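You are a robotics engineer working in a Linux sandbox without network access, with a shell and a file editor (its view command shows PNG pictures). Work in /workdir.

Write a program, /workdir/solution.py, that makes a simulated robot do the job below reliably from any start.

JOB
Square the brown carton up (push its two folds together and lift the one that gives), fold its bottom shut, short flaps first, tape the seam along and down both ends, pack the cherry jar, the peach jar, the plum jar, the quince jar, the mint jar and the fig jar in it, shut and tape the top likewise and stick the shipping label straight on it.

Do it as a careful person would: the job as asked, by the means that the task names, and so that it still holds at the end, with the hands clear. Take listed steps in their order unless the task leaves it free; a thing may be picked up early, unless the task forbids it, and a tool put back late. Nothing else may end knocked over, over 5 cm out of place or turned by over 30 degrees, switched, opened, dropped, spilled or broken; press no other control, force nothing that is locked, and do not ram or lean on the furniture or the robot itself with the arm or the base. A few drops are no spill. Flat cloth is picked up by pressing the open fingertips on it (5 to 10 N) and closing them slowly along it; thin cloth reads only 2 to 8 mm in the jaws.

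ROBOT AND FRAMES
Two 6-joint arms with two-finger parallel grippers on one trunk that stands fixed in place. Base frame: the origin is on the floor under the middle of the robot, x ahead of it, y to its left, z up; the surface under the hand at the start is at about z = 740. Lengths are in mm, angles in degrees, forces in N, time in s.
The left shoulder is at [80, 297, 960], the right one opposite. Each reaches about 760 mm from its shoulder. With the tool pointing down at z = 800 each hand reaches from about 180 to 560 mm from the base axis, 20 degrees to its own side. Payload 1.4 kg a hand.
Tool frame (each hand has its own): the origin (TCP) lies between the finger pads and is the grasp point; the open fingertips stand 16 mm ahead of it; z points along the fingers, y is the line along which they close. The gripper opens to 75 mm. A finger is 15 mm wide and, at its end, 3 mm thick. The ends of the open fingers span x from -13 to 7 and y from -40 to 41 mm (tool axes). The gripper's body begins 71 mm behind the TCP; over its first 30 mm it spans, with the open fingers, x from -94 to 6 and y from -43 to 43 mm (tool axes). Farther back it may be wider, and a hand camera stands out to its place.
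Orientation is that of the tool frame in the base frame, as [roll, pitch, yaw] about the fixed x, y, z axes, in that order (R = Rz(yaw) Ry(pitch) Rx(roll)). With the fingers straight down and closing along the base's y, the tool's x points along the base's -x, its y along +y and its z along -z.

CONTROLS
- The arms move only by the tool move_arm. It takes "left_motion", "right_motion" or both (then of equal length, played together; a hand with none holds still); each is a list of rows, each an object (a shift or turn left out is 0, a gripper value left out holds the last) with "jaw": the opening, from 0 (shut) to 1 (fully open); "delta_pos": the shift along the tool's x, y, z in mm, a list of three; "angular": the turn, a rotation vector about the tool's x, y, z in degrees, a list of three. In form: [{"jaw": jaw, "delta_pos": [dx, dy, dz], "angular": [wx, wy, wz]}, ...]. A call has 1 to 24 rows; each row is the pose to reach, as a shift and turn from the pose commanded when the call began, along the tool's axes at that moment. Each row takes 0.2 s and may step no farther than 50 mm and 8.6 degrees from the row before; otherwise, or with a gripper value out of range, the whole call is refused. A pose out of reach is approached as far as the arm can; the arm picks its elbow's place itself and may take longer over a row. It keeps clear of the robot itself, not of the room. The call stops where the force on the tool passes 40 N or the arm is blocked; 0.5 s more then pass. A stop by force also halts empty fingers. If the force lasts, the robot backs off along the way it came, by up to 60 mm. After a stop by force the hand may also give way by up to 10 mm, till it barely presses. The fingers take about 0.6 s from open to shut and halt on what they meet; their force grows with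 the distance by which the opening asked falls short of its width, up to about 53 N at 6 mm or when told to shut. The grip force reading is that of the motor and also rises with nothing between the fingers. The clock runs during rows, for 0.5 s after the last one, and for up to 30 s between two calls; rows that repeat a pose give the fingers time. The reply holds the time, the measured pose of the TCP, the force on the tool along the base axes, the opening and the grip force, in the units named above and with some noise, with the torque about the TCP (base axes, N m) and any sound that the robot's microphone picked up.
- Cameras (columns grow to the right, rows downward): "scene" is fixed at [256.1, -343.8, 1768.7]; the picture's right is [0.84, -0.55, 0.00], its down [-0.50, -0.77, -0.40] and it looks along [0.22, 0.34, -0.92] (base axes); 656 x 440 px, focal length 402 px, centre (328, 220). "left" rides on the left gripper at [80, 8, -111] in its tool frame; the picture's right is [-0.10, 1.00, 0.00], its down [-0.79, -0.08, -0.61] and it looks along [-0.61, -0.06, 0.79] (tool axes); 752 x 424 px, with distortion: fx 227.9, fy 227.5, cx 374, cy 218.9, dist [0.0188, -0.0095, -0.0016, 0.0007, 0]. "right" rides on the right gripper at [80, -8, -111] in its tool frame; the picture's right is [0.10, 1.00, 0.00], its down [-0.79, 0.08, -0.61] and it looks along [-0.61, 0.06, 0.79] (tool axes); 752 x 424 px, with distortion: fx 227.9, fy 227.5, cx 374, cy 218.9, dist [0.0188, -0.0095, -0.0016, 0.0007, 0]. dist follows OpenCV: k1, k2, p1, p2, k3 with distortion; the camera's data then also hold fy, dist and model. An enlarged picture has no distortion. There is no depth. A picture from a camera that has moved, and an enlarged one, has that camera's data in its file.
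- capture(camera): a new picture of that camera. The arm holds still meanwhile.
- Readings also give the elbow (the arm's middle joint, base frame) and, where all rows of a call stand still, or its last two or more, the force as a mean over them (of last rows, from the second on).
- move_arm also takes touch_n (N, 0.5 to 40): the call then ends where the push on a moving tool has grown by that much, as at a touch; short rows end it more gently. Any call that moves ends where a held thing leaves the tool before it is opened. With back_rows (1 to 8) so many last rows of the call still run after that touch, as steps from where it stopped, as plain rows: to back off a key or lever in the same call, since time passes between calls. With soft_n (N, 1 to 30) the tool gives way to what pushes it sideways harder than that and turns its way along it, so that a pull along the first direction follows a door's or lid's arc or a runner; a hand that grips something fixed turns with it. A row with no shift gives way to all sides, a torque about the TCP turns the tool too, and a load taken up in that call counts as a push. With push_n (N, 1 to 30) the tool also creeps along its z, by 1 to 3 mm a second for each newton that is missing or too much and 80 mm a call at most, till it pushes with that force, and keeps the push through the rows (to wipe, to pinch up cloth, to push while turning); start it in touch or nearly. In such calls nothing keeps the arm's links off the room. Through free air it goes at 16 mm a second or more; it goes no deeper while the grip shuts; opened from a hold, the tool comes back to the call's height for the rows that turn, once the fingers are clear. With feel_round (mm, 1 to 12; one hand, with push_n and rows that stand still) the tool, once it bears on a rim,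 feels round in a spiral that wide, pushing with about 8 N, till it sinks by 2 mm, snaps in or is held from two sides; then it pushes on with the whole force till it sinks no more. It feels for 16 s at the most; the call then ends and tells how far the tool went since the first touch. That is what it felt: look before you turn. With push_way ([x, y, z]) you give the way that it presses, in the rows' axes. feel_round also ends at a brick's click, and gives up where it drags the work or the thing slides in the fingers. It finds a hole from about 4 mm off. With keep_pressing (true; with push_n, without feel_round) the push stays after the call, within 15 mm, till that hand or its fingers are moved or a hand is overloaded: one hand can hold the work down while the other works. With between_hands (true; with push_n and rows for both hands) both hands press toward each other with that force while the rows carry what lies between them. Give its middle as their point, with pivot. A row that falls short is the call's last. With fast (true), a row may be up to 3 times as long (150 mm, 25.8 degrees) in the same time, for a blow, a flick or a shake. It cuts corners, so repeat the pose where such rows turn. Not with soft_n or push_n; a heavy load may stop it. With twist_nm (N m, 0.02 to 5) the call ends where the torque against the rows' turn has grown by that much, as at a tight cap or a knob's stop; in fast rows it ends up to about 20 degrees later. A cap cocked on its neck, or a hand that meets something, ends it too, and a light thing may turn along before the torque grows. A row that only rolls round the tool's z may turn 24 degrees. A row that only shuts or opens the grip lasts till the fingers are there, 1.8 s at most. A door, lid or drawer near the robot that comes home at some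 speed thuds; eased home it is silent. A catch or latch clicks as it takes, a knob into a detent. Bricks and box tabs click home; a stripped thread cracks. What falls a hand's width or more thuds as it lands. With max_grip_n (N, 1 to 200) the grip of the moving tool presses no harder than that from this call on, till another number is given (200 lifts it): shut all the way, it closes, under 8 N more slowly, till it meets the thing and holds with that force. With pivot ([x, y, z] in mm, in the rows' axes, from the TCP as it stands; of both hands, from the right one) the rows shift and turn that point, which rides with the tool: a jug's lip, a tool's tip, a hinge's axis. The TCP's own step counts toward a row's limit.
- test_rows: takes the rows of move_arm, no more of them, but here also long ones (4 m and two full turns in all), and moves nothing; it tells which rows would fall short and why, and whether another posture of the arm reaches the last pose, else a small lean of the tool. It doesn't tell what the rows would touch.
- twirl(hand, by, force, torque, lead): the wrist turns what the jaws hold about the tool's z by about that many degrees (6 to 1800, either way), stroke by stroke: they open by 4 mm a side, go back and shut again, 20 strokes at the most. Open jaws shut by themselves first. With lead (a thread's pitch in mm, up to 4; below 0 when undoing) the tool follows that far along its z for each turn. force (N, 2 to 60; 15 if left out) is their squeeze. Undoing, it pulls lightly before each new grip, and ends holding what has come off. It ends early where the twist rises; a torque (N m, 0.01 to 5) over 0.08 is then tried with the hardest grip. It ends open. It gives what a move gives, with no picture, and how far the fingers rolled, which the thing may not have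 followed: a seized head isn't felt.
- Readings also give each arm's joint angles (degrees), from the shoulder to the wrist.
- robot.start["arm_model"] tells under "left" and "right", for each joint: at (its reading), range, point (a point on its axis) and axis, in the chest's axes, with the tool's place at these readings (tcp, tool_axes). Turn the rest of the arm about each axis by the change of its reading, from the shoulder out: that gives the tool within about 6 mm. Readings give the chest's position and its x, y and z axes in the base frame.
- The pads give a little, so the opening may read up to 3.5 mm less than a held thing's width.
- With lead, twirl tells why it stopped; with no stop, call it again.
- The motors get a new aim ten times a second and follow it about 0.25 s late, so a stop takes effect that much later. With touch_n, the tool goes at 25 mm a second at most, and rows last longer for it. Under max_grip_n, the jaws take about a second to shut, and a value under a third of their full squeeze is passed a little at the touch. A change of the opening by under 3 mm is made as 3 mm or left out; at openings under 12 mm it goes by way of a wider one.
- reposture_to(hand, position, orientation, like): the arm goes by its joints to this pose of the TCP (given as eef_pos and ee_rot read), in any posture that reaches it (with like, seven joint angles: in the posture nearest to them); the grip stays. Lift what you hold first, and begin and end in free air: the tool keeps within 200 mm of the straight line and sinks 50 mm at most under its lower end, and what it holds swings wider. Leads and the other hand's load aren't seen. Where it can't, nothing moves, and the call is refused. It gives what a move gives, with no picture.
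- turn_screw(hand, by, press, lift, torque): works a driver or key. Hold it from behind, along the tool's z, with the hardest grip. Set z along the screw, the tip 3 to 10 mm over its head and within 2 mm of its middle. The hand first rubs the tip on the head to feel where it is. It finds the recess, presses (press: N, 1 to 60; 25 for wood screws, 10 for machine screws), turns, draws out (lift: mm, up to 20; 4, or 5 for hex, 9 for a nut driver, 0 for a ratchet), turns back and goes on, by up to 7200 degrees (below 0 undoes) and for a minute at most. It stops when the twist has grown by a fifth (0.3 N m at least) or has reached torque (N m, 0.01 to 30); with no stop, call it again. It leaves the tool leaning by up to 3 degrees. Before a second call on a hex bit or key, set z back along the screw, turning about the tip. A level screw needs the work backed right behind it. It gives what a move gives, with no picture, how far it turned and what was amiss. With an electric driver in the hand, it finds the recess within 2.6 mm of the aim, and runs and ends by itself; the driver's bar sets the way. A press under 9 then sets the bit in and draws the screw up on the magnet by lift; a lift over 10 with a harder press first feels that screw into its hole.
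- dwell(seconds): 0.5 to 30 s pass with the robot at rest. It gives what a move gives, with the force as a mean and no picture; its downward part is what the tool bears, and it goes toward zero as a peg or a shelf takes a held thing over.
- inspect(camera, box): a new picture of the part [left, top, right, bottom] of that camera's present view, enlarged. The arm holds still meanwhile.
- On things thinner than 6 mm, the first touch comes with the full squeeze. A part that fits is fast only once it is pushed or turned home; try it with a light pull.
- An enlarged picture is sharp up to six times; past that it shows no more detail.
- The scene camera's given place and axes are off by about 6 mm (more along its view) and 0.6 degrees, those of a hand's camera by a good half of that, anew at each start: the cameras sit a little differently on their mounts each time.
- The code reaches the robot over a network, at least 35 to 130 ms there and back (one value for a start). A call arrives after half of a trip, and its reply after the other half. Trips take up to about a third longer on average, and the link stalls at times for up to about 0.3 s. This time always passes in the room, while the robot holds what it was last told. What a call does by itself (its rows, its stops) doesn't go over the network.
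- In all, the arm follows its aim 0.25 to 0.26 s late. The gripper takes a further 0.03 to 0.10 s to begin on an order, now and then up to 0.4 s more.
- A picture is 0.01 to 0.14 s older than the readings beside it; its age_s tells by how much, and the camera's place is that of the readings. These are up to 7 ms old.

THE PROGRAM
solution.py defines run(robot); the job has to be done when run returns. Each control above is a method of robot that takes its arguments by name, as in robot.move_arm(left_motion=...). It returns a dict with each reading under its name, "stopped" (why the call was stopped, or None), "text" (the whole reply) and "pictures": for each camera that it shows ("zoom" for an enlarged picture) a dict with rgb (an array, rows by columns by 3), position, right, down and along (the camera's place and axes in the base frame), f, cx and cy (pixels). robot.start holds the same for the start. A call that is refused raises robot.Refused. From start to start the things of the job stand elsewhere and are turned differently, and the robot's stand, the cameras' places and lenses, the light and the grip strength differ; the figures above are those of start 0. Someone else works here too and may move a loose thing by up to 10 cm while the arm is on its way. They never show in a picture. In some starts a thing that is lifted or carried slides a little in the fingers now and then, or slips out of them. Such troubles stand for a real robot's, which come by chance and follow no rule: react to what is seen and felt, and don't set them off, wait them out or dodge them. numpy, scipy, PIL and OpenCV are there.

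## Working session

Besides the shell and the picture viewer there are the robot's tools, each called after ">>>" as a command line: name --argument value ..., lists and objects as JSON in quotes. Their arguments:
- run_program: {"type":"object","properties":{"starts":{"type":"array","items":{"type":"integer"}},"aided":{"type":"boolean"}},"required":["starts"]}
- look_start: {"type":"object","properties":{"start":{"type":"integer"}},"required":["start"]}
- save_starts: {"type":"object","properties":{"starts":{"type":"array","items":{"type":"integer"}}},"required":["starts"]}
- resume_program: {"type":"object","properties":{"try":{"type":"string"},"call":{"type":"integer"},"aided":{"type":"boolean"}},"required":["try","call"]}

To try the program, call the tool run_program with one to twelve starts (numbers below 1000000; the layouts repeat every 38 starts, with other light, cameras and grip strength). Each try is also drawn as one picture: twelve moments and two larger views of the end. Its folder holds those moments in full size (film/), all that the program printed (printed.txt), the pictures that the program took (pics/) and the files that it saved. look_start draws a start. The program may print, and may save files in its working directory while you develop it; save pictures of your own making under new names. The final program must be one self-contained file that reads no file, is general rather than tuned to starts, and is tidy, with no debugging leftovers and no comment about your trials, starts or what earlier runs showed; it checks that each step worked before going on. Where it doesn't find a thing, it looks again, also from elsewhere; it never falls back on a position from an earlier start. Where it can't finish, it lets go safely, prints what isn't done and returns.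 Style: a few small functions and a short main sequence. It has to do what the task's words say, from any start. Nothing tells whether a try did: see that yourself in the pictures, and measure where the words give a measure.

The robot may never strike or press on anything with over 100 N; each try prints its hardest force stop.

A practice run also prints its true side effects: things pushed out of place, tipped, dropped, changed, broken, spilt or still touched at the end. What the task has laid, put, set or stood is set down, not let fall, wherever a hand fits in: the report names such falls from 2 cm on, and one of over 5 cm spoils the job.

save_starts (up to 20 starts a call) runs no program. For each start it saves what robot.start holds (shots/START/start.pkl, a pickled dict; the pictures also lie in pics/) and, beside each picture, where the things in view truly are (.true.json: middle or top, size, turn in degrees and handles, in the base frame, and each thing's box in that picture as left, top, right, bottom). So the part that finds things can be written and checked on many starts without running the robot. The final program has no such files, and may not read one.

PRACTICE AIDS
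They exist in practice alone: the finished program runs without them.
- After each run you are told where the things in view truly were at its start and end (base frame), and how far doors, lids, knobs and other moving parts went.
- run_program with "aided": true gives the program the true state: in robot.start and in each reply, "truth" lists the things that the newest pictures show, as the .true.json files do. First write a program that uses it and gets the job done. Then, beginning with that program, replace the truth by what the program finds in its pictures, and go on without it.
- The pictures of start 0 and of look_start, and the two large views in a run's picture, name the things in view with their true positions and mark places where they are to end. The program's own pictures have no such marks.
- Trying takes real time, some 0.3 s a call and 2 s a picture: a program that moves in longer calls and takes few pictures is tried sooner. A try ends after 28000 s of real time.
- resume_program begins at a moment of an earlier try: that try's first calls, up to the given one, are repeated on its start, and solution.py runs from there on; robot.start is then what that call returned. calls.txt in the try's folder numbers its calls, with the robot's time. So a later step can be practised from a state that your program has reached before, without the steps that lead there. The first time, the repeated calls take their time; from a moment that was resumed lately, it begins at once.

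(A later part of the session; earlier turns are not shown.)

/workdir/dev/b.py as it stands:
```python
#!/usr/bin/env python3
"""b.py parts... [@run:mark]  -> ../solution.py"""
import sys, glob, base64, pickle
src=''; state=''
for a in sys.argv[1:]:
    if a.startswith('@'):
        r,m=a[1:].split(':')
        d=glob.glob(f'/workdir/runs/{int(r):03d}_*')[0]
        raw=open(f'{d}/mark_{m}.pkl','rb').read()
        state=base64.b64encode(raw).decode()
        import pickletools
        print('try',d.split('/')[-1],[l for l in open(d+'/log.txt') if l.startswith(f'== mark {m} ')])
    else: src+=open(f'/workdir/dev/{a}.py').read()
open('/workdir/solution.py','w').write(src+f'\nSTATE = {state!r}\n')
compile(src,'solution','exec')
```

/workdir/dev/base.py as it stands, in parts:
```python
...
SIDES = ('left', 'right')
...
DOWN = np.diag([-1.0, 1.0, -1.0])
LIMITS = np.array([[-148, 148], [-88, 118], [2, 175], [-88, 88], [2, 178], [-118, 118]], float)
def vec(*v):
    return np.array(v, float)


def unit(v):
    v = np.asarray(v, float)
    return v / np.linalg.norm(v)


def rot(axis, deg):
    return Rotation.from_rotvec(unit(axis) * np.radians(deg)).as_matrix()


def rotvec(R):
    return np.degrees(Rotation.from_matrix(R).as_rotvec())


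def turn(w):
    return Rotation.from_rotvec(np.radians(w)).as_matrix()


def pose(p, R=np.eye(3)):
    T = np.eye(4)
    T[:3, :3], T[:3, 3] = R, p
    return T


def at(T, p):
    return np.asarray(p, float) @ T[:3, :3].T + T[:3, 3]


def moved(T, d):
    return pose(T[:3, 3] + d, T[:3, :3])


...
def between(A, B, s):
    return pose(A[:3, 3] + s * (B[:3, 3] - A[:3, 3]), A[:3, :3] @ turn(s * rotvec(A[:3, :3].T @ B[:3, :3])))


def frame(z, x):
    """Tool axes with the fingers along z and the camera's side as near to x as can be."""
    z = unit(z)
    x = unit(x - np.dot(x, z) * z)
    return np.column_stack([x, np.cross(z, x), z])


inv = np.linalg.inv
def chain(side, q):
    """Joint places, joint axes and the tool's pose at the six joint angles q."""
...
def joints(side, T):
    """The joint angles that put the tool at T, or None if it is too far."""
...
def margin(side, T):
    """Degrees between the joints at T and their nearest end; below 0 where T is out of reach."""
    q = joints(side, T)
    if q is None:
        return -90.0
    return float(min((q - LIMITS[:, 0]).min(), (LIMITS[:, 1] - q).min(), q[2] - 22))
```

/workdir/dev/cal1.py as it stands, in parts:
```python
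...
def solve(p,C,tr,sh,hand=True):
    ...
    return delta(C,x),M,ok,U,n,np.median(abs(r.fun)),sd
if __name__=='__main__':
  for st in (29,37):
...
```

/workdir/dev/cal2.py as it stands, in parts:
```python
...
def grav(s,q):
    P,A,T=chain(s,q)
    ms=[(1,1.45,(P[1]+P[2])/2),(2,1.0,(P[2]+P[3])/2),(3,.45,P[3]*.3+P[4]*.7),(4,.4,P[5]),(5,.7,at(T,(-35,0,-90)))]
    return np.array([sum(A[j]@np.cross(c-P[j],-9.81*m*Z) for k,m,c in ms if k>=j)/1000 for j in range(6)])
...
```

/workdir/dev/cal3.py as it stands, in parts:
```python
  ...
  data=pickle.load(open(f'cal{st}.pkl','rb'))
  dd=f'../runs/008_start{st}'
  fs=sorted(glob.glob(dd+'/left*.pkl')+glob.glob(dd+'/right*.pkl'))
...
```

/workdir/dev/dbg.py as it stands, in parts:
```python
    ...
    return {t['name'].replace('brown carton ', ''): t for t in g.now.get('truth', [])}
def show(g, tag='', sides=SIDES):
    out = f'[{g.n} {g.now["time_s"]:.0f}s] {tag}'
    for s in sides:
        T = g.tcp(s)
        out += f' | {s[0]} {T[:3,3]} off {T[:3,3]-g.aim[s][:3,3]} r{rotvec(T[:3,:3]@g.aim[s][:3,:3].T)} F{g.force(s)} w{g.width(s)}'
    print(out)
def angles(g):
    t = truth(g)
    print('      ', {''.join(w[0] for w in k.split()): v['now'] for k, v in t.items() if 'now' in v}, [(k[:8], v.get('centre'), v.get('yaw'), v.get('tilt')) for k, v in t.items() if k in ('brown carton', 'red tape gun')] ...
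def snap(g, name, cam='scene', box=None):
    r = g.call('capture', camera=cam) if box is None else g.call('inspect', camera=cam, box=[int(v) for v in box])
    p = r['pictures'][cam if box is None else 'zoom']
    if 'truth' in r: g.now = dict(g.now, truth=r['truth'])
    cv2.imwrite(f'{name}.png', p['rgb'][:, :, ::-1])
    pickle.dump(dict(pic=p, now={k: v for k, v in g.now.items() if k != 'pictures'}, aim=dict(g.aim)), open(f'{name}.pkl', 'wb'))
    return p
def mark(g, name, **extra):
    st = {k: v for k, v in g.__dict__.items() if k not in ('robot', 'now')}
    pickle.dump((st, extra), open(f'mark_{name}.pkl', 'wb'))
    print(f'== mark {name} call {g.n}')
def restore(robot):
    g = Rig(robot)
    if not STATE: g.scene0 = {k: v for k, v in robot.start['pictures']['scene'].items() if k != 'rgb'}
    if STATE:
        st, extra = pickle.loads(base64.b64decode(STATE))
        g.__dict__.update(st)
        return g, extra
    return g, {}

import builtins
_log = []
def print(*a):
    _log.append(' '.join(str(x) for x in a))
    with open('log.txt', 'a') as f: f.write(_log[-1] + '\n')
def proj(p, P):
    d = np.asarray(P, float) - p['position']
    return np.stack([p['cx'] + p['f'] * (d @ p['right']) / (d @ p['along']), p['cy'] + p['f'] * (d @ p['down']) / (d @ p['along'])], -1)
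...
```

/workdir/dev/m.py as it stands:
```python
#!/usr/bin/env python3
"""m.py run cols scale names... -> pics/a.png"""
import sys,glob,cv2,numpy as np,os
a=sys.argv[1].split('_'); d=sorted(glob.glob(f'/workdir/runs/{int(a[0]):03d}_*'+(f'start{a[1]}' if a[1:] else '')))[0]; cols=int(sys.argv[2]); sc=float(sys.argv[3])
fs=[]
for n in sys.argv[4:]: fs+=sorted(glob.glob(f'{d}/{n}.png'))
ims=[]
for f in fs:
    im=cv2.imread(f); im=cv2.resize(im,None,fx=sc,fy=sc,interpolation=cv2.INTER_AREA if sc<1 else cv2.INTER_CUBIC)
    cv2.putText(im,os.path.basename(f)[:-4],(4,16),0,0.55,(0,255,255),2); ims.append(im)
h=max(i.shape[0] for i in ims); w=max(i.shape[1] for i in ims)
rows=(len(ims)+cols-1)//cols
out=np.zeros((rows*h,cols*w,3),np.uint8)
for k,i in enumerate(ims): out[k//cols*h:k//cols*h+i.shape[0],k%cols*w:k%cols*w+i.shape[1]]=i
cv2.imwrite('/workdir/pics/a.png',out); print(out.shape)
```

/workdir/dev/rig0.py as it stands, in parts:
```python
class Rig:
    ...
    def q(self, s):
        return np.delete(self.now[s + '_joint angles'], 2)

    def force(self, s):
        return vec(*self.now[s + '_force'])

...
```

>>> run_program --starts '[29,37]' --aided true

```text
start 29: the program ran to its end; ended at 160 s after 147 calls; force stops 0; side effects: none; picture: runs/009_start29/film.png
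truly, at the start (base frame, mm): brown carton middle [440.0, 110.0, 742.0], turned -90.0 degrees; cherry jar middle [270.0, 244.0, 770.0], turned 73.0 degrees; brown carton inside top [400.0, 110.0, 818.0], turned -90.0 degrees; peach jar middle [618.0, 376.0, 770.0], turned -163.0 degrees; plum jar middle [609.0, 80.0, 770.0], turned 8.0 degrees; quince jar middle [516.0, 495.0, 770.0], turned 133.0 degrees; mint jar middle [471.0, 282.0, 770.0], turned -102.0 degrees; fig jar middle [602.0, 466.0, 770.0], turned -133.0 degrees; shipping label middle [525.0, -390.0, 815.0], turned -90.0 degrees; brown carton left bottom flap middle [360.0, 145.0, 748.0], turned to 0.0 degrees (shut 90.0, open 0.0); brown carton front bottom flap middle [356.0, 110.0, 742.0], turned to 0.0 degrees (shut 90.0, open 0.0); red tape gun middle [449.0, -246.0, 769.0], turned 10.0 degrees; brown carton left wall middle [440.0, 145.0, 748.0], turned to 2.0 degrees (shut 90.0, open 0.0); label feeder middle [551.0, -390.0, 777.0], turned -90.0 degrees; brown carton left top flap middle [520.0, 145.0, 748.0], turned to 0.0 degrees (shut 90.0, open 0.0); brown carton front top flap middle [524.0, 110.0, 742.0], turned to 0.0 degrees (shut 90.0, open 0.0)
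truly, at the end (base frame, mm): cherry jar middle [270.0, 244.0, 770.0], turned 73.0 degrees; brown carton inside top [400.0, 110.0, 818.0], turned -90.0 degrees; peach jar middle [618.0, 376.0, 770.0], turned -163.0 degrees; plum jar middle [609.0, 80.0, 770.0], turned 8.0 degrees; quince jar middle [516.0, 495.0, 770.0], turned 133.0 degrees; mint jar middle [471.0, 282.0, 770.0], turned -102.0 degrees; fig jar middle [602.0, 466.0, 770.0], turned -133.0 degrees; shipping label middle [525.0, -390.0, 815.0], turned -90.0 degrees; label feeder middle [551.0, -390.0, 777.0], turned -90.0 degrees; red tape gun middle [449.0, -246.0, 769.0], turned 10.0 degrees; brown carton left bottom flap middle [360.0, 145.0, 748.0], turned to 0.0 degrees (shut 90.0, open 0.0); brown carton left wall middle [440.0, 145.0, 748.0], turned to 2.0 degrees (shut 90.0, open 0.0); brown carton front bottom flap middle [356.0, 110.0, 742.0], turned to 0.0 degrees (shut 90.0, open 0.0)
truly, parts that move: brown carton left bottom flap turns from 90 (shut) to 0 (open) degrees: 0 at the start, 0 to 0 on the way, 0 at the end; brown carton front bottom flap turns from 90 (shut) to 0 (open) degrees: 0 at the start, 0 to 0 on the way, 0 at the end; brown carton left wall turns from 90 (shut) to 0 (open) degrees: 2 at the start, 2 to 2 on the way, 2 at the end; brown carton left top flap turns from 90 (shut) to 0 (open) degrees: 0 at the start, 0 to 0 on the way, 0 at the end; brown carton front top flap turns from 90 (shut) to 0 (open) degrees: 0 at the start, 0 to 0 on the way, 0 at the end; brown carton back bottom flap turns from 90 (shut) to 0 (open) degrees: 0 at the start, 0 to 0 on the way, 0 at the end; brown carton back wall turns from 90 (shut) to 0 (open) degrees: 178 at the start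, 178 to 178 on the way, 178 at the end; brown carton right bottom flap turns from 90 (shut) to 0 (open) degrees: -0 at the start, -0 to -0 on the way, -0 at the end

start 37: the program ran to its end; ended at 165 s after 147 calls; force stops 0; side effects: none; picture: runs/009_start37/film.png
truly, at the start (base frame, mm): brown carton middle [440.0, 110.0, 742.0], turned -90.0 degrees; cherry jar middle [634.0, 268.0, 770.0], turned 34.0 degrees; brown carton inside top [400.0, 110.0, 818.0], turned -90.0 degrees; peach jar middle [479.0, 336.0, 770.0], turned -90.0 degrees; plum jar middle [425.0, 478.0, 770.0], turned -170.0 degrees; quince jar middle [345.0, 316.0, 770.0], turned 68.0 degrees; mint jar middle [628.0, 180.0, 770.0], turned 109.0 degrees; fig jar middle [629.0, 368.0, 770.0], turned 34.0 degrees; shipping label middle [525.0, -390.0, 815.0], turned -90.0 degrees; brown carton back bottom flap middle [356.0, -40.0, 751.0], turned to 0.0 degrees (shut 90.0, open 0.0); brown carton right bottom flap middle [360.0, -75.0, 744.0], turned to -0.0 degrees (shut 90.0, open 0.0); brown carton left bottom flap middle [360.0, 145.0, 748.0], turned to 0.0 degrees (shut 90.0, open 0.0); brown carton front bottom flap middle [356.0, 110.0, 742.0], turned to 0.0 degrees (shut 90.0, open 0.0); brown carton back wall middle [440.0, -40.0, 751.0], turned to 178.0 degrees (shut 90.0, open 0.0); brown carton right wall middle [440.0, -75.0, 744.0], turned to 2.0 degrees (shut 90.0, open 0.0); brown carton left wall middle [440.0, 145.0, 748.0], turned to 2.0 degrees (shut 90.0, open 0.0)
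truly, at the end (base frame, mm): cherry jar middle [634.0, 268.0, 770.0], turned 34.0 degrees; brown carton inside top [400.0, 110.0, 818.0], turned -90.0 degrees; peach jar middle [479.0, 336.0, 770.0], turned -90.0 degrees; plum jar middle [425.0, 478.0, 770.0], turned -170.0 degrees; quince jar middle [345.0, 316.0, 770.0], turned 68.0 degrees; mint jar middle [628.0, 180.0, 770.0], turned 109.0 degrees; fig jar middle [629.0, 368.0, 770.0], turned 34.0 degrees; shipping label middle [525.0, -390.0, 815.0], turned -90.0 degrees; label feeder middle [551.0, -390.0, 777.0], turned -90.0 degrees; red tape gun middle [449.0, -246.0, 769.0], turned 10.0 degrees; brown carton left bottom flap middle [360.0, 145.0, 748.0], turned to 0.0 degrees (shut 90.0, open 0.0); brown carton left wall middle [440.0, 145.0, 748.0], turned to 2.0 degrees (shut 90.0, open 0.0); brown carton front bottom flap middle [356.0, 110.0, 742.0], turned to 0.0 degrees (shut 90.0, open 0.0); brown carton right bottom flap middle [360.0, -75.0, 744.0], turned to -0.0 degrees (shut 90.0, open 0.0)
truly, parts that move: brown carton back bottom flap turns from 90 (shut) to 0 (open) degrees: 0 at the start, 0 to 0 on the way, 0 at the end; brown carton right bottom flap turns from 90 (shut) to 0 (open) degrees: -0 at the start, -0 to -0 on the way, -0 at the end; brown carton left bottom flap turns from 90 (shut) to 0 (open) degrees: 0 at the start, 0 to 0 on the way, 0 at the end; brown carton front bottom flap turns from 90 (shut) to 0 (open) degrees: 0 at the start, 0 to 0 on the way, 0 at the end; brown carton back wall turns from 90 (shut) to 0 (open) degrees: 178 at the start, 178 to 178 on the way, 178 at the end; brown carton right wall turns from 90 (shut) to 0 (open) degrees: 2 at the start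, 2 to 2 on the way, 2 at the end; brown carton left wall turns from 90 (shut) to 0 (open) degrees: 2 at the start, 2 to 2 on the way, 2 at the end; brown carton front top flap turns from 90 (shut) to 0 (open) degrees: 0 at the start, 0 to 0 on the way, 0 at the end
```

```bash
cd /workdir/dev; grep '!!\|>>' ../runs/009*/log.txt | cut -c1-200; sed -i 's#008_start#009_start#; s/for it in range(3)/for it in range(1)/; s/sh=vec(121,117,2,3,19)/sh=vec(121.3,117.2,1.9,2.8,19.7)/; s/aim=D\[.aim.\]\[s\])/aim=D["aim"][s],sgn=D["aim"]["sgn"],F=now[s+"_force"],M=now[s+"_ft_torque"])/; s/if st==29: print/if 0: print/' cal1.py; python3 cal1.py; python3 - <<'E'
from base import *
import pickle
np.set_printoptions(precision=2,suppress=True,linewidth=220)
for st in (29,37):
  data=pickle.load(open(f'cal{st}.pkl','rb'))
  for k in (0,3,6,9,36,39,42,45):
    a,b=data[k],data[k+1]; s=a['s']
    qa=joints(s,a['aim']); ra,rb=joints(s,a['T']),joints(s,b['T']); ta,tb=joints(s,a['Tt']),joints(s,b['Tt'])
    print(st,s[0],'lag',(rb-ra)/2*a['sgn'],'mid',(ra+rb)/2-qa,'hid',((tb-rb)-(ta-ra))/2*a['sgn'],'off',((tb-rb)+(ta-ra))/2)
E
```

```text
[121.3 117.3   1.9   2.7  19.6]
[121.3 117.4   1.9   2.7  19.7]
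29 l lag [-0.    0.39  0.32  1.17  0.99  1.26] mid [ 0.54 -0.22  0.67 -0.5   0.45 -0.13] hid [0.2  0.11 0.03 0.51 0.59 0.66] off [-1.06  0.75 -0.81  1.41  0.58  1.02]
29 l lag [-0.01  0.15  0.19  1.09  1.11  1.12] mid [ 0.1  -0.14  0.09  0.07  0.16 -0.52] hid [0.26 0.24 0.27 0.79 0.5  0.89] off [-1.05  1.54 -1.39  1.73  0.17  1.06]
29 l lag [ 0.1   0.38 -0.03  0.89  0.78  1.02] mid [ 0.31 -0.32  0.48 -0.    0.43 -0.46] hid [0.21 0.07 0.08 0.33 0.34 0.44] off [-1.48  3.05 -3.62  2.96  0.54  0.58]
29 l lag [-0.    0.26  0.12  0.8   0.87  1.28] mid [ 0.26 -0.13  0.16 -0.11  0.41 -0.12] hid [-0.05 -2.82  5.07  4.02  0.87  0.29] off [-1.1   4.11 -6.9   5.28  0.24  0.94]
29 r lag [0.11 0.22 0.23 1.05 0.88 1.07] mid [-0.22  0.74 -0.65  0.6   0.3   0.31] hid [0.17 0.23 0.21 0.55 0.42 0.36] off [-0.82  0.93 -0.09 -0.03  0.99 -2.  ]
29 r lag [0.07 0.38 0.4  1.22 0.83 0.73] mid [-0.39  0.95 -0.95  0.84 -0.15  0.36] hid [0.14 0.24 0.28 0.51 0.27 0.37] off [-1.43  0.35  0.11  0.48 -0.4  -2.43]
29 r lag [-0.01  0.29  0.07  1.14  0.89  1.21] mid [-0.37  1.03 -0.95  0.81 -0.14  0.32] hid [ 0.22  0.1  -0.07  0.5   0.51  0.62] off [-0.94  0.2  -0.   -0.2   0.58 -2.09]
29 r lag [0.11 0.27 0.12 1.28 0.99 1.2 ] mid [-0.17  0.65 -0.6   0.73  0.39  0.17] hid [ 0.26  0.18 -0.02  0.69  0.47  0.63] off [-1.28  1.83 -0.39  0.02 -0.07 -2.48]
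37 l lag [0.01 0.41 0.32 0.92 0.84 1.07] mid [ 0.63 -0.06  0.25 -0.33  0.64 -0.29] hid [0.21 0.14 0.12 0.4  0.42 0.45] off [-0.1   0.86 -0.98  1.23 -0.68 -3.9 ]
37 l lag [ 0.1   0.17 -0.01  0.84  0.99  1.18] mid [ 0.12  0.12 -0.46  0.45  0.24 -0.55] hid [0.2  0.07 0.11 0.51 0.33 0.53] off [-0.14  0.11 -0.33  0.89 -0.83 -3.6 ]
37 l lag [-0.12  0.38  0.31  0.48  0.89  0.84] mid [ 0.38 -0.26  0.62 -0.19  0.52 -0.54] hid [ 0.21 -0.25  0.59  0.04  0.31  0.52] off [-0.32  1.53 -2.14  1.8  -0.65 -3.96]
37 l lag [-0.01  0.23  0.07  0.86  0.83  1.02] mid [ 0.28  0.1  -0.   -0.31  0.42 -0.25] hid [0.13 0.1  0.05 0.55 0.41 0.69] off [-0.19  0.91 -1.78  1.4  -1.07 -3.64]
37 r lag [ 0.17  0.18 -0.09  0.63  0.93  1.1 ] mid [ 0.09  0.41 -0.35  0.   -0.51 -0.24] hid [0.1  0.12 0.12 0.38 0.31 0.35] off [-0.42  3.41 -3.4   3.56  1.23 -0.04]
37 r lag [-0.07  0.47  0.49  1.16  0.67  1.08] mid [-0.07 -0.02  0.3  -0.47 -0.71 -0.11] hid [0.19 0.15 0.22 0.48 0.4  0.5 ] off [-1.03  2.9  -2.95  3.85  0.64 -0.69]
37 r lag [0.15 0.17 0.5  1.26 0.95 0.84] mid [-0.06  0.07  0.1  -0.37 -0.71 -0.22] hid [0.21 0.13 0.07 0.42 0.41 0.43] off [-1.1   2.74 -1.72  1.94  0.75 -0.93]
37 r lag [-0.03 -0.07  0.18  0.97  0.99  1.09] mid [-0.09  0.43 -0.66  0.5  -0.56 -0.3 ] hid [-0.09  2.62  1.46  4.68  1.3   1.67] off [-0.72  1.13 -4.43  6.99  0.24  0.72]
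```

```bash
cd /workdir/dev; cat > cal4.py <<'E'
from base import *
import pickle
np.set_printoptions(precision=2,suppress=True,linewidth=220)
exec(open('cal2.py').read().split('def fk')[0].split('linewidth=220)')[1])
k=np.pi/180
def cols(d):
    s=d['s']; q=joints(s,d['T']); P,A,T=chain(s,q); p=T[:3,3]; R=T[:3,:3]; g=grav(s,q)
    tw=lambda a,c: np.r_[np.cross(a,p-c)*k,a*4]
    tr=lambda a: np.r_[a,0,0,0]
    J=[tw(A[j],P[j]) for j in range(6)]
    cam=at(T,(80,0,-111))
    C={'cam':([tr(R[:,i]) for i in range(3)]+[tw(R[:,i],cam) for i in range(3)],[2.5]*3+[.35]*3),
       'o':(J,[2]*6),'c':([J[j]*g[j] for j in (1,2,3,4)],[.3,.3,1,1]),
       'b':([J[j]*d['sgn'][j] for j in range(6)],[.5]*6),
       'bg':([J[j]*np.tanh(g[j]/.15) for j in (3,4)],[.5]*2),
       'base':([tr(a) for a in np.eye(3)]+[tw(a,P[0]) for a in (X,Y)],[4]*3+[.5]*2),
       'len':([tr(unit(P[2]-P[1])),tr(unit(P[3]-P[2])),tr(unit(P[4]-P[3]))],[3]*3),
       'gain':([J[j]*(q[j]-(0,30,80,30,90,0)[j])/60 for j in range(6)],[1]*6),
       'tilt':([tw(np.cross(A[j],unit(P[j+1]-P[j])),P[j]) for j in (1,2,3)]+[tw(unit(P[j+1]-P[j]),P[j]) for j in (1,2,3)],[.5]*6)}
    y=np.r_[d['Tt'][:3,3]-d['T'][:3,3],4*rotvec(d['Tt'][:3,:3]@d['T'][:3,:3].T)]
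    return C,y
if __name__=='__main__':
 for st in (29,37):
  data=pickle.load(open(f'cal{st}.pkl','rb'))
  for s in SIDES:
    D=[cols(d) for d in data if d['s']==s and max(d['sd'][:3])<1.7 and d['n']>50 and np.linalg.norm(d['Tt'][:3,3]-d['T'][:3,3])<22]
    for names in ('cam o b','cam o b c','cam o b c bg','cam o b c bg base','cam o b c bg len','cam o b c bg gain','cam o b c bg tilt','cam o b c bg base len','cam o b c bg base len gain tilt'):
        N=names.split(); Am=np.vstack([np.array(sum((C[n][0] for n in N),[])).T for C,y in D]); y=np.concatenate([y for C,y in D]); sd=np.array(sum((D[0][0][n][1] for n in N),[]))
        w=np.ones(len(y))
        for it in range(5):
            x=np.linalg.solve(Am.T@(Am*w[:,None])+np.diag(1/sd**2),Am.T@(y*w)); e=(y-Am@x).reshape(-1,6); w=np.repeat(1/(1+(e**2).sum(1)/25),6)
        print(st,s,len(D),names,'med',np.median(np.linalg.norm(e[:,:3],axis=1)).round(2),(np.median(np.linalg.norm(e[:,3:],axis=1))/4).round(2))
        if names.endswith('gain tilt'):
            i=0
            for n in N: m=len(D[0][0][n][1]); print('    ',n,x[i:i+m],end=''); i+=m
            print()
E
time python3 cal4.py
```

```text
29 left 28 cam o b med 2.09 0.5
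29 left 28 cam o b c med 1.58 0.37
29 left 28 cam o b c bg med 1.59 0.39
29 left 28 cam o b c bg base med 1.37 0.39
29 left 28 cam o b c bg len med 1.46 0.41
29 left 28 cam o b c bg gain med 1.55 0.37
29 left 28 cam o b c bg tilt med 1.71 0.37
29 left 28 cam o b c bg base len med 1.32 0.33
29 left 28 cam o b c bg base len gain tilt med 1.25 0.31
     cam [ 0.22  2.6  -4.12 -0.36  0.07 -0.17]     o [-0.42 -0.02  0.62 -0.17  0.58  1.99]     b [-0.17 -0.04 -0.03 -0.47 -0.48 -0.59]     c [0.06 0.15 0.49 0.11]     bg [ 0.18 -0.01]     base [ 5.5   0.65  0.86 -0.17 -0.35]     len [4.38 3.18 3.48]     gain [-0.08 -0.57 -0.54  0.31  0.23 -0.16]     tilt [-0.17  0.12  0.03 -0.2   0.06  0.17]
29 right 33 cam o b med 1.44 0.49
29 right 33 cam o b c med 1.34 0.47
29 right 33 cam o b c bg med 1.36 0.46
29 right 33 cam o b c bg base med 1.49 0.35
29 right 33 cam o b c bg len med 1.24 0.45
29 right 33 cam o b c bg gain med 1.35 0.43
29 right 33 cam o b c bg tilt med 1.44 0.42
29 right 33 cam o b c bg base len med 1.44 0.37
29 right 33 cam o b c bg base len gain tilt med 1.22 0.36
     cam [-3.98 -4.09 -3.5  -0.1  -0.21  0.14]     o [ 0.52  0.05  1.34 -0.17  0.14 -1.07]     b [-0.17 -0.11 -0.07 -0.47 -0.47 -0.5 ]     c [-0.05  0.01  0.83 -0.25]     bg [0.05 0.04]     base [ 5.31  2.3  -1.83  0.14 -0.39]     len [-1.53  0.33  2.87]     gain [-0.18  0.32 -0.68 -0.03 -0.08 -0.09]     tilt [-0.23  0.12  0.05 -0.5  -0.27  0.2 ]
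37 left 26 cam o b med 2.23 0.36
37 left 26 cam o b c med 1.44 0.33
37 left 26 cam o b c bg med 1.44 0.33
37 left 26 cam o b c bg base med 1.04 0.24
37 left 26 cam o b c bg len med 1.29 0.28
37 left 26 cam o b c bg gain med 1.24 0.33
37 left 26 cam o b c bg tilt med 1.48 0.32
37 left 26 cam o b c bg base len med 1.01 0.25
37 left 26 cam o b c bg base len gain tilt med 1.0 0.23
     cam [ 0.77 -0.32 -2.57 -0.13 -0.02  0.13]     o [-0.91 -0.44 -0.98  0.17 -1.38 -3.9 ]     b [-0.16 -0.05 -0.03 -0.45 -0.41 -0.58]     c [ 0.11  0.27 -0.08  0.37]     bg [ 0.18 -0.06]     base [ 0.83 -3.38  1.19  0.06 -0.23]     len [1.19 1.86 0.4 ]     gain [ 0.03 -1.13 -0.13 -0.02 -0.14  0.08]     tilt [0.06 0.18 0.12 0.07 0.18 0.18]
37 right 29 cam o b med 3.07 0.44
37 right 29 cam o b c med 1.97 0.49
37 right 29 cam o b c bg med 1.93 0.46
37 right 29 cam o b c bg base med 1.31 0.27
37 right 29 cam o b c bg len med 1.84 0.43
37 right 29 cam o b c bg gain med 1.65 0.47
37 right 29 cam o b c bg tilt med 1.91 0.37
37 right 29 cam o b c bg base len med 1.29 0.25
37 right 29 cam o b c bg base len gain tilt med 0.99 0.22
     cam [-1.04  0.64  0.41 -0.42 -0.21 -0.02]     o [0.5  0.99 0.35 2.48 0.88 0.38]     b [-0.12 -0.1  -0.05 -0.42 -0.4  -0.52]     c [-0.12  0.02  1.13 -0.13]     bg [0.33 0.01]     base [10.78  1.82 -2.31 -0.09  0.02]     len [-0.18  1.36  1.71]     gain [-0.42  0.53 -0.52  0.58 -0.3  -0.1 ]     tilt [-0.14  0.04  0.15 -0.5  -0.07 -0.09]
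real	0m0.844s
user	0m0.947s
sys	0m0.064s
```

```bash
cd /workdir/dev; python3 - <<'E'
from base import *
import pickle
np.set_printoptions(precision=2,suppress=True,linewidth=220)
for st in (29,37):
  data=pickle.load(open(f'cal{st}.pkl','rb')); s0=pickle.load(open(f'../shots/{st}/start.pkl','rb'))
  for s in SIDES:
    T0=pose(s0[s+'_eef_pos'],Rotation.from_euler('xyz',s0[s+'_ee_rot'],degrees=True).as_matrix()); E=T0@inv(pose(T0[:3,3],DOWN))
    L=[];TT=[];S=[]
    for d in data:
        if d['s']!=s: continue
        q=joints(s,d['T']); P,A,T=chain(s,q)
        L.append(joints(s,E@d['aim'])-q); S.append(d['sgn']); TT.append([A[j]@(np.cross(T[:3,3]-P[j],d['F'])/1000+d['M']) for j in range(6)])
    L,TT,S=map(np.array,(L,TT,S))
    print(st,s,'mean',L.mean(0),'fr',(L*S).mean(0),'sd',(L-L.mean(0)-S*(L*S).mean(0)).std(0),'tau fr',(TT*S).mean(0),'slope',np.array([np.polyfit(L[:,j],TT[:,j],1)[0] for j in range(6)]),np.array([np.corrcoef(L[:,j],TT[:,j])[0,1] for j in range(6)]))
E
```

```text
29 left mean [-0.02 -0.01 -0.04 -0.16 -0.15  0.04] fr [0.07 0.27 0.19 0.91 0.89 1.08] sd [0.09 0.13 0.19 0.24 0.17 0.21] tau fr [-0.31  0.02 -1.48  0.43 -0.16 -0.03] slope [-1.7   0.07 -4.95  0.54 -0.18 -0.03] [-0.34  0.03 -0.76  0.43 -0.56 -0.22]
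29 right mean [ 0.04 -0.11  0.17 -0.34  0.06 -0.03] fr [0.06 0.34 0.11 1.02 0.94 1.05] sd [0.07 0.13 0.25 0.29 0.15 0.21] tau fr [ 0.05 -0.24 -1.02  0.15 -0.   -0.08] slope [ 1.73 -0.56 -2.97  0.18 -0.   -0.07] [ 0.24 -0.3  -0.55  0.16 -0.01 -0.47]
37 left mean [-0.02 -0.09  0.1  -0.25 -0.21  0.16] fr [0.1  0.26 0.15 0.97 0.89 1.05] sd [0.2  0.23 0.34 0.28 0.18 0.21] tau fr [-0.16 -0.08 -1.36  0.32 -0.16 -0.03] slope [ 0.09 -0.22 -1.73  0.36 -0.19 -0.02] [ 0.04 -0.11 -0.4   0.32 -0.64 -0.17]
37 right mean [ 0.01 -0.04  0.09 -0.27  0.06  0.01] fr [0.05 0.24 0.13 0.91 0.93 1.12] sd [0.13 0.34 0.64 0.42 0.18 0.21] tau fr [ 0.04 -0.33 -1.08  0.12 -0.05 -0.08] slope [ 0.24 -0.31 -0.3   0.09 -0.06 -0.07] [ 0.05 -0.15 -0.13  0.08 -0.17 -0.55]
```

```bash
cd /workdir/dev; cat > rig.py <<'E'


FRICTION = vec(0.06, 0.25, 0.15, 0.9, 0.85, 1.0)
BACKLASH = vec(0.16, 0.08, 0.05, 0.45, 0.43, 0.53)
# Spread of an arm's unknown faults: joint zeros, sag under gravity, mounting, link lengths, camera mount.
FAULT_SPREAD = vec(1, 1, 1.2, 1.8, 1.5, 2.2, .1, .15, .6, .5, 6, 4, 3, .3, .3, 2, 2, 2, 2.5, 2.5, 2.5, .35, .35, .35)
FAULT_MEAN = vec(0, 0, 0, 0, 0, 0, .03, .1, .5, .2, *[0] * 14)


def faults(side, q):
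    """How each fault shifts and turns the tool (6 x 24), and how each joint does (6 x 6)."""
    P, A, T = chain(side, q)
    p = T[:3, 3]

    def spin(axis, centre):
        return np.r_[np.radians(np.cross(axis, p - centre)), axis]

    def slide(axis):
        return np.r_[axis, 0, 0, 0]

    links = [(1.45, (P[1] + P[2]) / 2), (1.0, (P[2] + P[3]) / 2), (0.45, 0.3 * P[3] + 0.7 * P[4]), (0.4, P[5]), (0.7, at(T, (-35, 0, -90)))]
    J = [spin(a, c) for a, c in zip(A, P)]
    sag = [J[j] * sum(A[j] @ np.cross(c - P[j], -0.00981 * m * Z) for m, c in links[j - 1:]) for j in (1, 2, 3, 4)]
    lens = at(T, (80, 0, -111))
    return np.array(J + sag + [slide(a) for a in (X, Y, Z)] + [spin(a, P[0]) for a in (X, Y)]
                    + [slide(unit(P[j + 1] - P[j])) for j in (1, 2, 3)]
                    + [slide(a) for a in T[:3, :3].T] + [spin(a, lens) for a in T[:3, :3].T]).T, np.array(J).T


def nudged(T, twist):
    return pose(T[:3, 3] + twist[:3], turn(twist[3:]) @ T[:3, :3])


def gap(A, B):
    """The shift and turn that take pose A to pose B."""
    return np.r_[B[:3, 3] - A[:3, 3], rotvec(B[:3, :3] @ A[:3, :3].T)]


class Stuck(Exception):
    """The job cannot go on."""


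class Arm:
    """One arm: what it was last told, and how its true pose differs from its readings."""

    def __init__(self, side, reply):
        self.side = side
        self.fault = FAULT_MEAN.copy()
        self.drift = np.zeros(6)
        self.trim = np.zeros(6)
        self.jaw = 75.0
        self.read(reply)
        self.told = self.reading
        self.q = joints(side, self.reading)
        self.goal = self.true()

    def read(self, reply):
        s = self.side
        self.reading = pose(reply[s + '_eef_pos'], Rotation.from_euler('xyz', reply[s + '_ee_rot'], degrees=True).as_matrix())
        self.angles = np.delete(reply[s + '_joint angles'], 2)
        self.force, self.width = vec(*reply[s + '_force']), reply[s + '_grip_width']

    def lag(self):
        q = joints(self.side, self.told)
        return np.zeros(6) if q is None else q - self.angles

    def slack(self):
        return -BACKLASH * np.clip(self.lag() / FRICTION, -1, 1)

    def true(self):
        F, J = faults(self.side, self.angles)
        return nudged(self.reading, F[:, :18] @ self.fault[:18] + J @ self.slack())

    def order(self, T):
        """The pose to command so that the tool, coming along its path, truly gets to T."""
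        q = self.q
        for _ in range(2):
            q = joints(self.side, nudged(T, -faults(self.side, q)[0][:, :18] @ self.fault[:18]))
            if q is None:
                raise Stuck(f'the {self.side} hand cannot reach {np.round(T[:3, 3])}')
        self.drift = np.clip(self.drift + (q - self.q) / 0.3, -1, 1)
        self.q = q
        q = q + self.drift * (FRICTION + BACKLASH) * 0.9 + self.trim
        if margin(self.side, chain(self.side, q)[2]) < 1: print('   !! margin', self.side, q)
        return chain(self.side, np.clip(q, LIMITS[:, 0] + 0.5, LIMITS[:, 1] - 0.5))[2]


class Rig:
    """Both arms, driven by true poses in the base frame."""

    def __init__(self, robot):
        self.robot, self.now = robot, robot.start
        self.arm = {s: Arm(s, robot.start) for s in SIDES}
        self.n = 0

    def call(self, name, **args):
        reply = getattr(self.robot, name)(**args)
        self.n += 1
        if 'left_eef_pos' in reply:
            self.now = reply
            for arm in self.arm.values():
                arm.read(reply)
        return reply

    def goal(self, s):
        return self.arm[s].goal

    def tcp(self, s):
        return self.arm[s].true()

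    def move(self, paths, step=30.0, swing=5.0, jaw=None, hold=0, **options):
        """Plays the hands' paths together, leg by leg; tells why it was stopped, if it was."""
        paths = {s: [p] if isinstance(p, np.ndarray) else list(p) for s, p in paths.items()}
        legs = max(map(len, paths.values()))
        paths = {s: [self.goal(s)] + p + p[-1:] * (legs - len(p)) for s, p in paths.items()}
        for s, width in (jaw or {}).items():
            self.arm[s].jaw = float(np.clip(width, 0, 75))
        rows = []
        for k in range(legs):
            gaps = np.array([gap(p[k], p[k + 1]) for p in paths.values()])
            n = max(1, int(np.ceil(max(np.linalg.norm(gaps[:, :3], axis=1).max() / step, np.linalg.norm(gaps[:, 3:], axis=1).max() / swing) - 1e-6)))
            for i in range(1, n + 1):
                goals = {s: between(p[k], p[k + 1], i / n) for s, p in paths.items()}
                orders = {s: self.arm[s].order(goals[s]) for s in paths}
                last = rows[-1][1] if rows else {s: self.arm[s].told for s in paths}
                gaps = np.array([gap(last[s], orders[s]) for s in paths])
                m = int(max(np.linalg.norm(gaps[:, :3], axis=1).max() / 49, np.linalg.norm(gaps[:, 3:], axis=1).max() / 8.4)) + 1
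                rows += [(goals, {s: between(last[s], orders[s], (j + 1) / m) for s in paths}) for j in range(m)]
        rows += rows[-1:] * hold
        for i in range(0, len(rows), 24):
            part = rows[i:i + 24]
            motion = {}
            for s in paths:
                steps = [inv(self.arm[s].told) @ orders[s] for _, orders in part]
                motion[s + '_motion'] = [{'jaw': self.arm[s].jaw / 75, 'delta_pos': D[:3, 3].tolist(), 'angular': rotvec(D[:3, :3]).tolist()} for D in steps]
            reply = self.call('move_arm', **motion, **options)
            extra = [l for l in reply['text'].split('\n') if not l.startswith(('left_', 'right_', 'chest', 'time_s', 'left joints allow', 'right joints allow'))]
            if extra: print('   >>', extra)
            cut = reply['stopped'] or ('out of reach' if 'out of reach' in reply['text'] else None)
            for s in paths:
                arm = self.arm[s]
                if reply['stopped'] or s + ' hand out of reach' in reply['text']:
                    arm.told, arm.q = arm.reading, arm.angles
                    arm.drift[:] = 0
                    arm.goal = arm.true()
                else:
                    arm.goal, arm.told = part[-1][0][s], part[-1][1][s]
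            if cut:
                return cut
        return None

    def go(self, s, *path, jaw=None, **options):
        return self.move({s: list(path) or [self.goal(s)]}, jaw=None if jaw is None else {s: jaw}, **options)

    def shift(self, s, d, **options):
        return self.go(s, moved(self.goal(s), d), **options)

    def grip(self, s, width, **options):
        return self.go(s, jaw=width, hold=3, **options)

E
python3 - <<'E'
import re
s=open('dbg.py').read()
a=s.index('def show'); b=s.index('def angles')
s=s[:a]+'''def show(g, tag='', sides=SIDES):
    out = f'[{g.n} {g.now["time_s"]:.0f}s] {tag}'
    for s in sides:
        A = g.arm[s]; T = A.true(); d = gap(A.goal, T)
        out += f' | {s[0]} {T[:3,3].round()} off {d[:3].round()} r{d[3:].round()} F{A.force.round()} w{A.width}'
    print(out.replace('. ', ' ').replace('.]', ']').replace('  ', ' ').replace('  ', ' ').replace('[ ', '['))
'''+s[b:]
s=s.replace("aim=dict(g.aim)","arm={s: dict(a.__dict__) for s, a in g.arm.items()}")
s=s.replace("if k not in ('robot', 'now')}","if k not in ('robot', 'now', 'arm')}; st['_arm'] = {s: a.__dict__ for s, a in g.arm.items()}")
s=s.replace("        g.__dict__.update(st)\n","        for s, d in st.pop('_arm').items(): g.arm[s].__dict__.update(d)\n        g.__dict__.update(st)\n")
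s=s.replace("        return g, extra\n","        return g, extra\n    for k, (p, f) in CAL.items():\n        if np.linalg.norm(g.scene0['position'] - p) < 3:\n            for s in SIDES: g.arm[s].fault = np.array(f[s]); g.arm[s].goal = g.arm[s].true()\n")
s=s.replace("""[(k[:8], v.get('centre'), v.get('yaw'), v.get('tilt')) for k, v in t.items() if k in ('brown carton', 'red tape gun')])""","""[(k[:3], v.get('centre'), v.get('yaw'), v.get('tilt')) for k, v in t.items() if k in ('brown carton',) + more])""").replace("def angles(g):","def angles(g, *more):").replace("{''.join(w[0] for w in k.split()): v['now'] for k, v in t.items() if 'now' in v}","' '.join(sorted(''.join(w[0] for w in k.split()) + ':%.0f' % v['now'] for k, v in t.items() if 'now' in v))")
open('dbg.py','w').write(s)
E
cat > cal5.py <<'E'
exec(open('base.py').read()+open('rig.py').read())
import pickle
np.set_printoptions(precision=2,suppress=True,linewidth=220)
CAL={}
for st in (29,37):
  data=pickle.load(open(f'cal{st}.pkl','rb')); f={}
  for s in SIDES:
    D=[d for d in data if d['s']==s and max(d['sd'][:3])<1.7 and d['n']>50 and np.linalg.norm(d['Tt'][:3,3]-d['T'][:3,3])<22]
    FJ=[faults(s,joints(s,d['T'])) for d in D]
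    A=np.vstack([F*vec(1,1,1,4,4,4)[:,None] for F,J in FJ]); y=np.concatenate([(gap(d['T'],d['Tt'])+J@(BACKLASH*d['sgn'])-F@FAULT_MEAN)*vec(1,1,1,4,4,4) for d,(F,J) in zip(D,FJ)])
    w=np.ones(len(y))
    for it in range(5):
        x=np.linalg.solve(A.T@(A*w[:,None])+np.diag(1/FAULT_SPREAD**2),A.T@(y*w)); e=(y-A@x).reshape(-1,6); w=np.repeat(1/(1+(e**2).sum(1)/25),6)
    f[s]=(x+FAULT_MEAN).round(3).tolist(); print(st,s,np.median(np.linalg.norm(e[:,:3],axis=1)).round(2),x+FAULT_MEAN)
  CAL[st]=(pickle.load(open(f'../shots/{st}/start.pkl','rb'))['pictures']['scene']['position'].tolist(),f)
open('calv.py','w').write(f'CAL = {CAL!r}\n')
E
python3 cal5.py
cat > e2.py <<'E'
def run(robot):
    g, _ = restore(robot)
    L, R = SIDES
    RL = rot(X,-30)@rot(Y,-5)@DOWN; RR = rot(Y,-20)@DOWN
    tip = lambda p,Rm: pose(vec(*p)-Rm@vec(0,0,16),Rm)
    g.move({L: tip((440,235,880),RL), R: tip((440,-158,880),RR)}, jaw={L:0,R:0}); show(g)
    g.move({L: tip((440,230,743),RL), R: tip((440,-158,743),RR)},step=15); show(g)
    g.move({L: moved(g.goal(L),(0,-11,0)), R: moved(g.goal(R),(0,16,0))}, step=5); show(g,'in')
    snap(g,'a2'); angles(g);  snap(g,'l1',L); snap(g,'r1',R)
    mark(g,'in')
    p0 = vec(440,-142,743)
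    last=0
    for a in (10,20,40,60,80,90):
        path=[tip(p0+vec(0,150*(1-np.cos(np.radians(b)))+min(b,10)*0.2,150*np.sin(np.radians(b))*(1-0.1*b/90)),rot(X,min(b*.6,30))@RR) for b in np.arange(last+2.5,a+.1,2.5)]
        last=a
        g.go(R,*path); show(g,a); snap(g,f'b{a}'); angles(g)
    mark(g,'up')
    g.shift(R,(0,-120,0),step=10); show(g); snap(g,'c0'); angles(g)
    g.call('dwell',seconds=10); snap(g,'c1'); angles(g)
E
./b.py base rig calv dbg e2
```

```text
29 left 1.23 [-0.2   0.57 -0.54  0.59  0.43  1.74  0.02  0.2   0.32 -0.25  6.94  0.64 -0.2  -0.09 -0.3   3.39  0.7   3.37  0.41  2.71 -4.08 -0.27  0.1  -0.16]
29 right 1.3 [ 0.17 -0.75  0.12  0.12  0.7  -0.95  0.06  0.11  0.45  0.03  5.29  1.12 -1.7  -0.13 -0.38 -2.58 -0.8   1.92 -4.48 -4.26 -2.91 -0.08 -0.11  0.16]
37 left 1.07 [-0.64  0.65 -0.79  0.13 -1.28 -4.   -0.03  0.24  0.27  0.22  2.01 -2.91  1.4   0.18 -0.17  1.52  1.41  1.28  1.06 -0.15 -3.   -0.04  0.01  0.11]
37 right 1.16 [ 0.08 -0.52 -0.42  3.32  1.4   0.33  0.03  0.12  0.47  0.43 12.86  1.95 -2.42 -0.14 -0.02 -2.1  -0.22  1.62 -1.59  0.58  0.5  -0.34 -0.09 -0.02]
```

>>> run_program --starts '[37]' --aided true

```text
start 37: the program ran to its end; ended at 33 s after 22 calls; force stops 0; side effects: post carton left is still touched; picture: runs/010_start37/film.png
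truly, at the start (base frame, mm): brown carton middle [440.0, 110.0, 742.0], turned -90.0 degrees; cherry jar middle [634.0, 268.0, 770.0], turned 34.0 degrees; brown carton inside top [400.0, 110.0, 818.0], turned -90.0 degrees; peach jar middle [479.0, 336.0, 770.0], turned -90.0 degrees; plum jar middle [425.0, 478.0, 770.0], turned -170.0 degrees; quince jar middle [345.0, 316.0, 770.0], turned 68.0 degrees; mint jar middle [628.0, 180.0, 770.0], turned 109.0 degrees; fig jar middle [629.0, 368.0, 770.0], turned 34.0 degrees; shipping label middle [525.0, -390.0, 815.0], turned -90.0 degrees; brown carton back bottom flap middle [356.0, -40.0, 751.0], turned to 0.0 degrees (shut 90.0, open 0.0); brown carton right bottom flap middle [360.0, -75.0, 744.0], turned to -0.0 degrees (shut 90.0, open 0.0); brown carton left bottom flap middle [360.0, 145.0, 748.0], turned to 0.0 degrees (shut 90.0, open 0.0); brown carton front bottom flap middle [356.0, 110.0, 742.0], turned to 0.0 degrees (shut 90.0, open 0.0); brown carton back wall middle [440.0, -40.0, 751.0], turned to 178.0 degrees (shut 90.0, open 0.0); brown carton right wall middle [440.0, -75.0, 744.0], turned to 2.0 degrees (shut 90.0, open 0.0); brown carton left wall middle [440.0, 145.0, 748.0], turned to 2.0 degrees (shut 90.0, open 0.0)
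truly, at the end (base frame, mm): brown carton middle [444.0, 107.0, 742.0], turned -91.0 degrees; cherry jar middle [634.0, 268.0, 770.0], turned 34.0 degrees; brown carton inside top [404.0, 108.0, 818.0], turned -91.0 degrees; peach jar middle [479.0, 336.0, 770.0], turned -90.0 degrees; plum jar middle [425.0, 478.0, 770.0], turned -170.0 degrees; quince jar middle [345.0, 316.0, 770.0], turned 68.0 degrees; mint jar middle [628.0, 180.0, 770.0], turned 109.0 degrees; fig jar middle [629.0, 368.0, 770.0], turned 34.0 degrees; shipping label middle [525.0, -390.0, 815.0], turned -90.0 degrees; brown carton left wall middle [445.0, 152.0, 780.0], turned to 27.9 degrees (shut 90.0, open 0.0); brown carton left bottom flap middle [365.0, 154.0, 780.0], turned to -0.0 degrees (shut 90.0, open 0.0); brown carton left top flap middle [525.0, 150.0, 780.0], turned to 0.0 degrees (shut 90.0, open 0.0); brown carton back wall middle [441.0, -25.0, 816.0], turned to 152.1 degrees (shut 90.0, open 0.0); brown carton right wall middle [440.0, -70.0, 777.0], turned to 27.9 degrees (shut 90.0, open 0.0); brown carton back bottom flap middle [357.0, -23.0, 816.0], turned to -0.0 degrees (shut 90.0, open 0.0); brown carton right bottom flap middle [360.0, -68.0, 777.0], turned to -0.0 degrees (shut 90.0, open 0.0)
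truly, parts that move: brown carton back bottom flap turns from 90 (shut) to 0 (open) degrees: 0 at the start, 0 to 0 on the way, -0 at the end; brown carton right bottom flap turns from 90 (shut) to 0 (open) degrees: -0 at the start, -0 to -0 on the way, -0 at the end; brown carton left bottom flap turns from 90 (shut) to 0 (open) degrees: 0 at the start, 0 to 0 on the way, -0 at the end; brown carton front bottom flap turns from 90 (shut) to 0 (open) degrees: 0 at the start, 0 to 1.1 on the way, 1.1 at the end; brown carton back wall turns from 90 (shut) to 0 (open) degrees: 178 at the start, 92.8 to 178 on the way, 152.1 at the end; brown carton right wall turns from 90 (shut) to 0 (open) degrees: 2 at the start, 2 to 87.2 on the way, 27.9 at the end; brown carton left wall turns from 90 (shut) to 0 (open) degrees: 2 at the start, 2 to 87.2 on the way, 27.9 at the end; brown carton left top flap turns from 90 (shut) to 0 (open) degrees: 0 at the start, 0 to 0 on the way, 0 at the end
```

```bash
cd /workdir/dev; cut -c1-230 ../runs/010*/log.txt;  ./m.py 10 4 0.65 a2 l1 r1 b20 b60 b90 c0 c1
```

```text
[1 2s] | l [440 246 893] off [2 3 -1] r[1 -1 -1] F[-6 -2 -0] w0.0 | r [432 -161 896] off [-3 -3 1] r[-1 0 -0] F[-1 -0 2] w0.0
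[2 5s] | l [440 232 757] off [1 -6 -0] r[-1 -0 1] F[-1 0 3] w0.0 | r [435 -161 757] off [0 -3 -1] r[-0 -0 1] F[-1 0 2] w0.0
[3 6s] in | l [441 230 755] off [2 3 -2] r[1 -0 0] F[-4 2 2] w0.0 | r [432 -153 758] off [-3 -11 -0] r[-3 0 -1] F[-5 -6 3] w0.0
       bw:178 lbf:0 ltf:0 lw:2 rbf:-0 rw:2 [('bro', [442.0, 111.0, 742.0], -91.0, 0)]
== mark in call 6
[7 8s] 10 | l [441 231 755] off [3 4 -2] r[1 -1 0] F[-4 2 1] w0.0 | r [430 -152 780] off [-5 -13 -3] r[-3 1 -1] F[6 0 -3] w0.0
       bw:178 lbf:0 lw:2 rbf:-0 rtf:-0 rw:2 [('bro', [442.0, 112.0, 749.0], -92.0, 4)]
[9 10s] 20 | l [442 232 754] off [3 5 -3] r[1 -1 0] F[-4 2 3] w0.0 | r [429 -151 802] off [-6 -16 -5] r[-4 2 -1] F[6 -1 -3] w0.0
       bw:178 lbf:0 lw:2 rbf:-0 rtf:-0 rw:2 [('bro', [442.0, 113.0, 755.0], -92.0, 7)]
[11 12s] 40 | l [442 233 754] off [3 6 -3] r[1 -0 0] F[-3 4 3] w0.0 | r [432 -142 837] off [-3 -31 -12] r[-8 1 -2] F[1 -8 1] w0.0
       bw:178 lbf:0 ltf:0 lw:2 rbf:-0 rw:2 [('bro', [443.0, 116.0, 766.0], -91.0, 13)]
[13 15s] 60 | l [442 238 753] off [3 11 -4] r[3 -0 0] F[0 7 3] w0.0 | r [437 -128 857] off [3 -55 -21] r[-15 -1 -4] F[-2 -22 3] w0.0
       bw:178 lbf:0 ltf:0 lw:2 rbf:-0 rtf:-0 rw:2 [('bro', [445.0, 123.0, 772.0], -90.0, 16)]
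[15 17s] 80 | l [441 241 753] off [3 14 -4] r[4 -0 0] F[-1 9 3] w0.0 | r [433 -52 878] off [-2 -29 -13] r[-9 0 -3] F[-6 -4 1] w0.0
       bbf:-0 bw:107 lbf:-0 ltf:0 lw:73 rbf:-0 rtf:-0 rw:73 [('bro', [442.0, 121.0, 743.0], -92.0, 0)]
[17 19s] 90 | l [441 241 753] off [3 14 -4] r[4 -0 0] F[-0 8 5] w0.0 | r [429 -6 883] off [-6 -9 -8] r[-3 2 -1] F[-6 -6 1] w0.0
       bw:93 fbf:1 lbf:-0 ltf:0 lw:87 rbf:-0 rtf:-0 rw:87 [('bro', [441.0, 121.0, 747.0], -92.0, 1)]
== mark up call 18
[19 22s] | l [442 229 756] off [4 2 -0] r[1 -0 0] F[0 2 3] w0.0 | r [432 -117 890] off [-2 1 -1] r[0 1 0] F[7 1 -1] w0.0
       bbf:-0 bw:152 lbf:-0 ltf:0 lw:28 rbf:-0 rw:28 [('bro', [444.0, 108.0, 742.0], -91.0, 0)]
       bbf:-0 bw:152 lbf:-0 ltf:0 lw:28 rbf:-0 rw:28 [('bro', [444.0, 107.0, 742.0], -91.0, 0)]
(572, 1956, 3)
```

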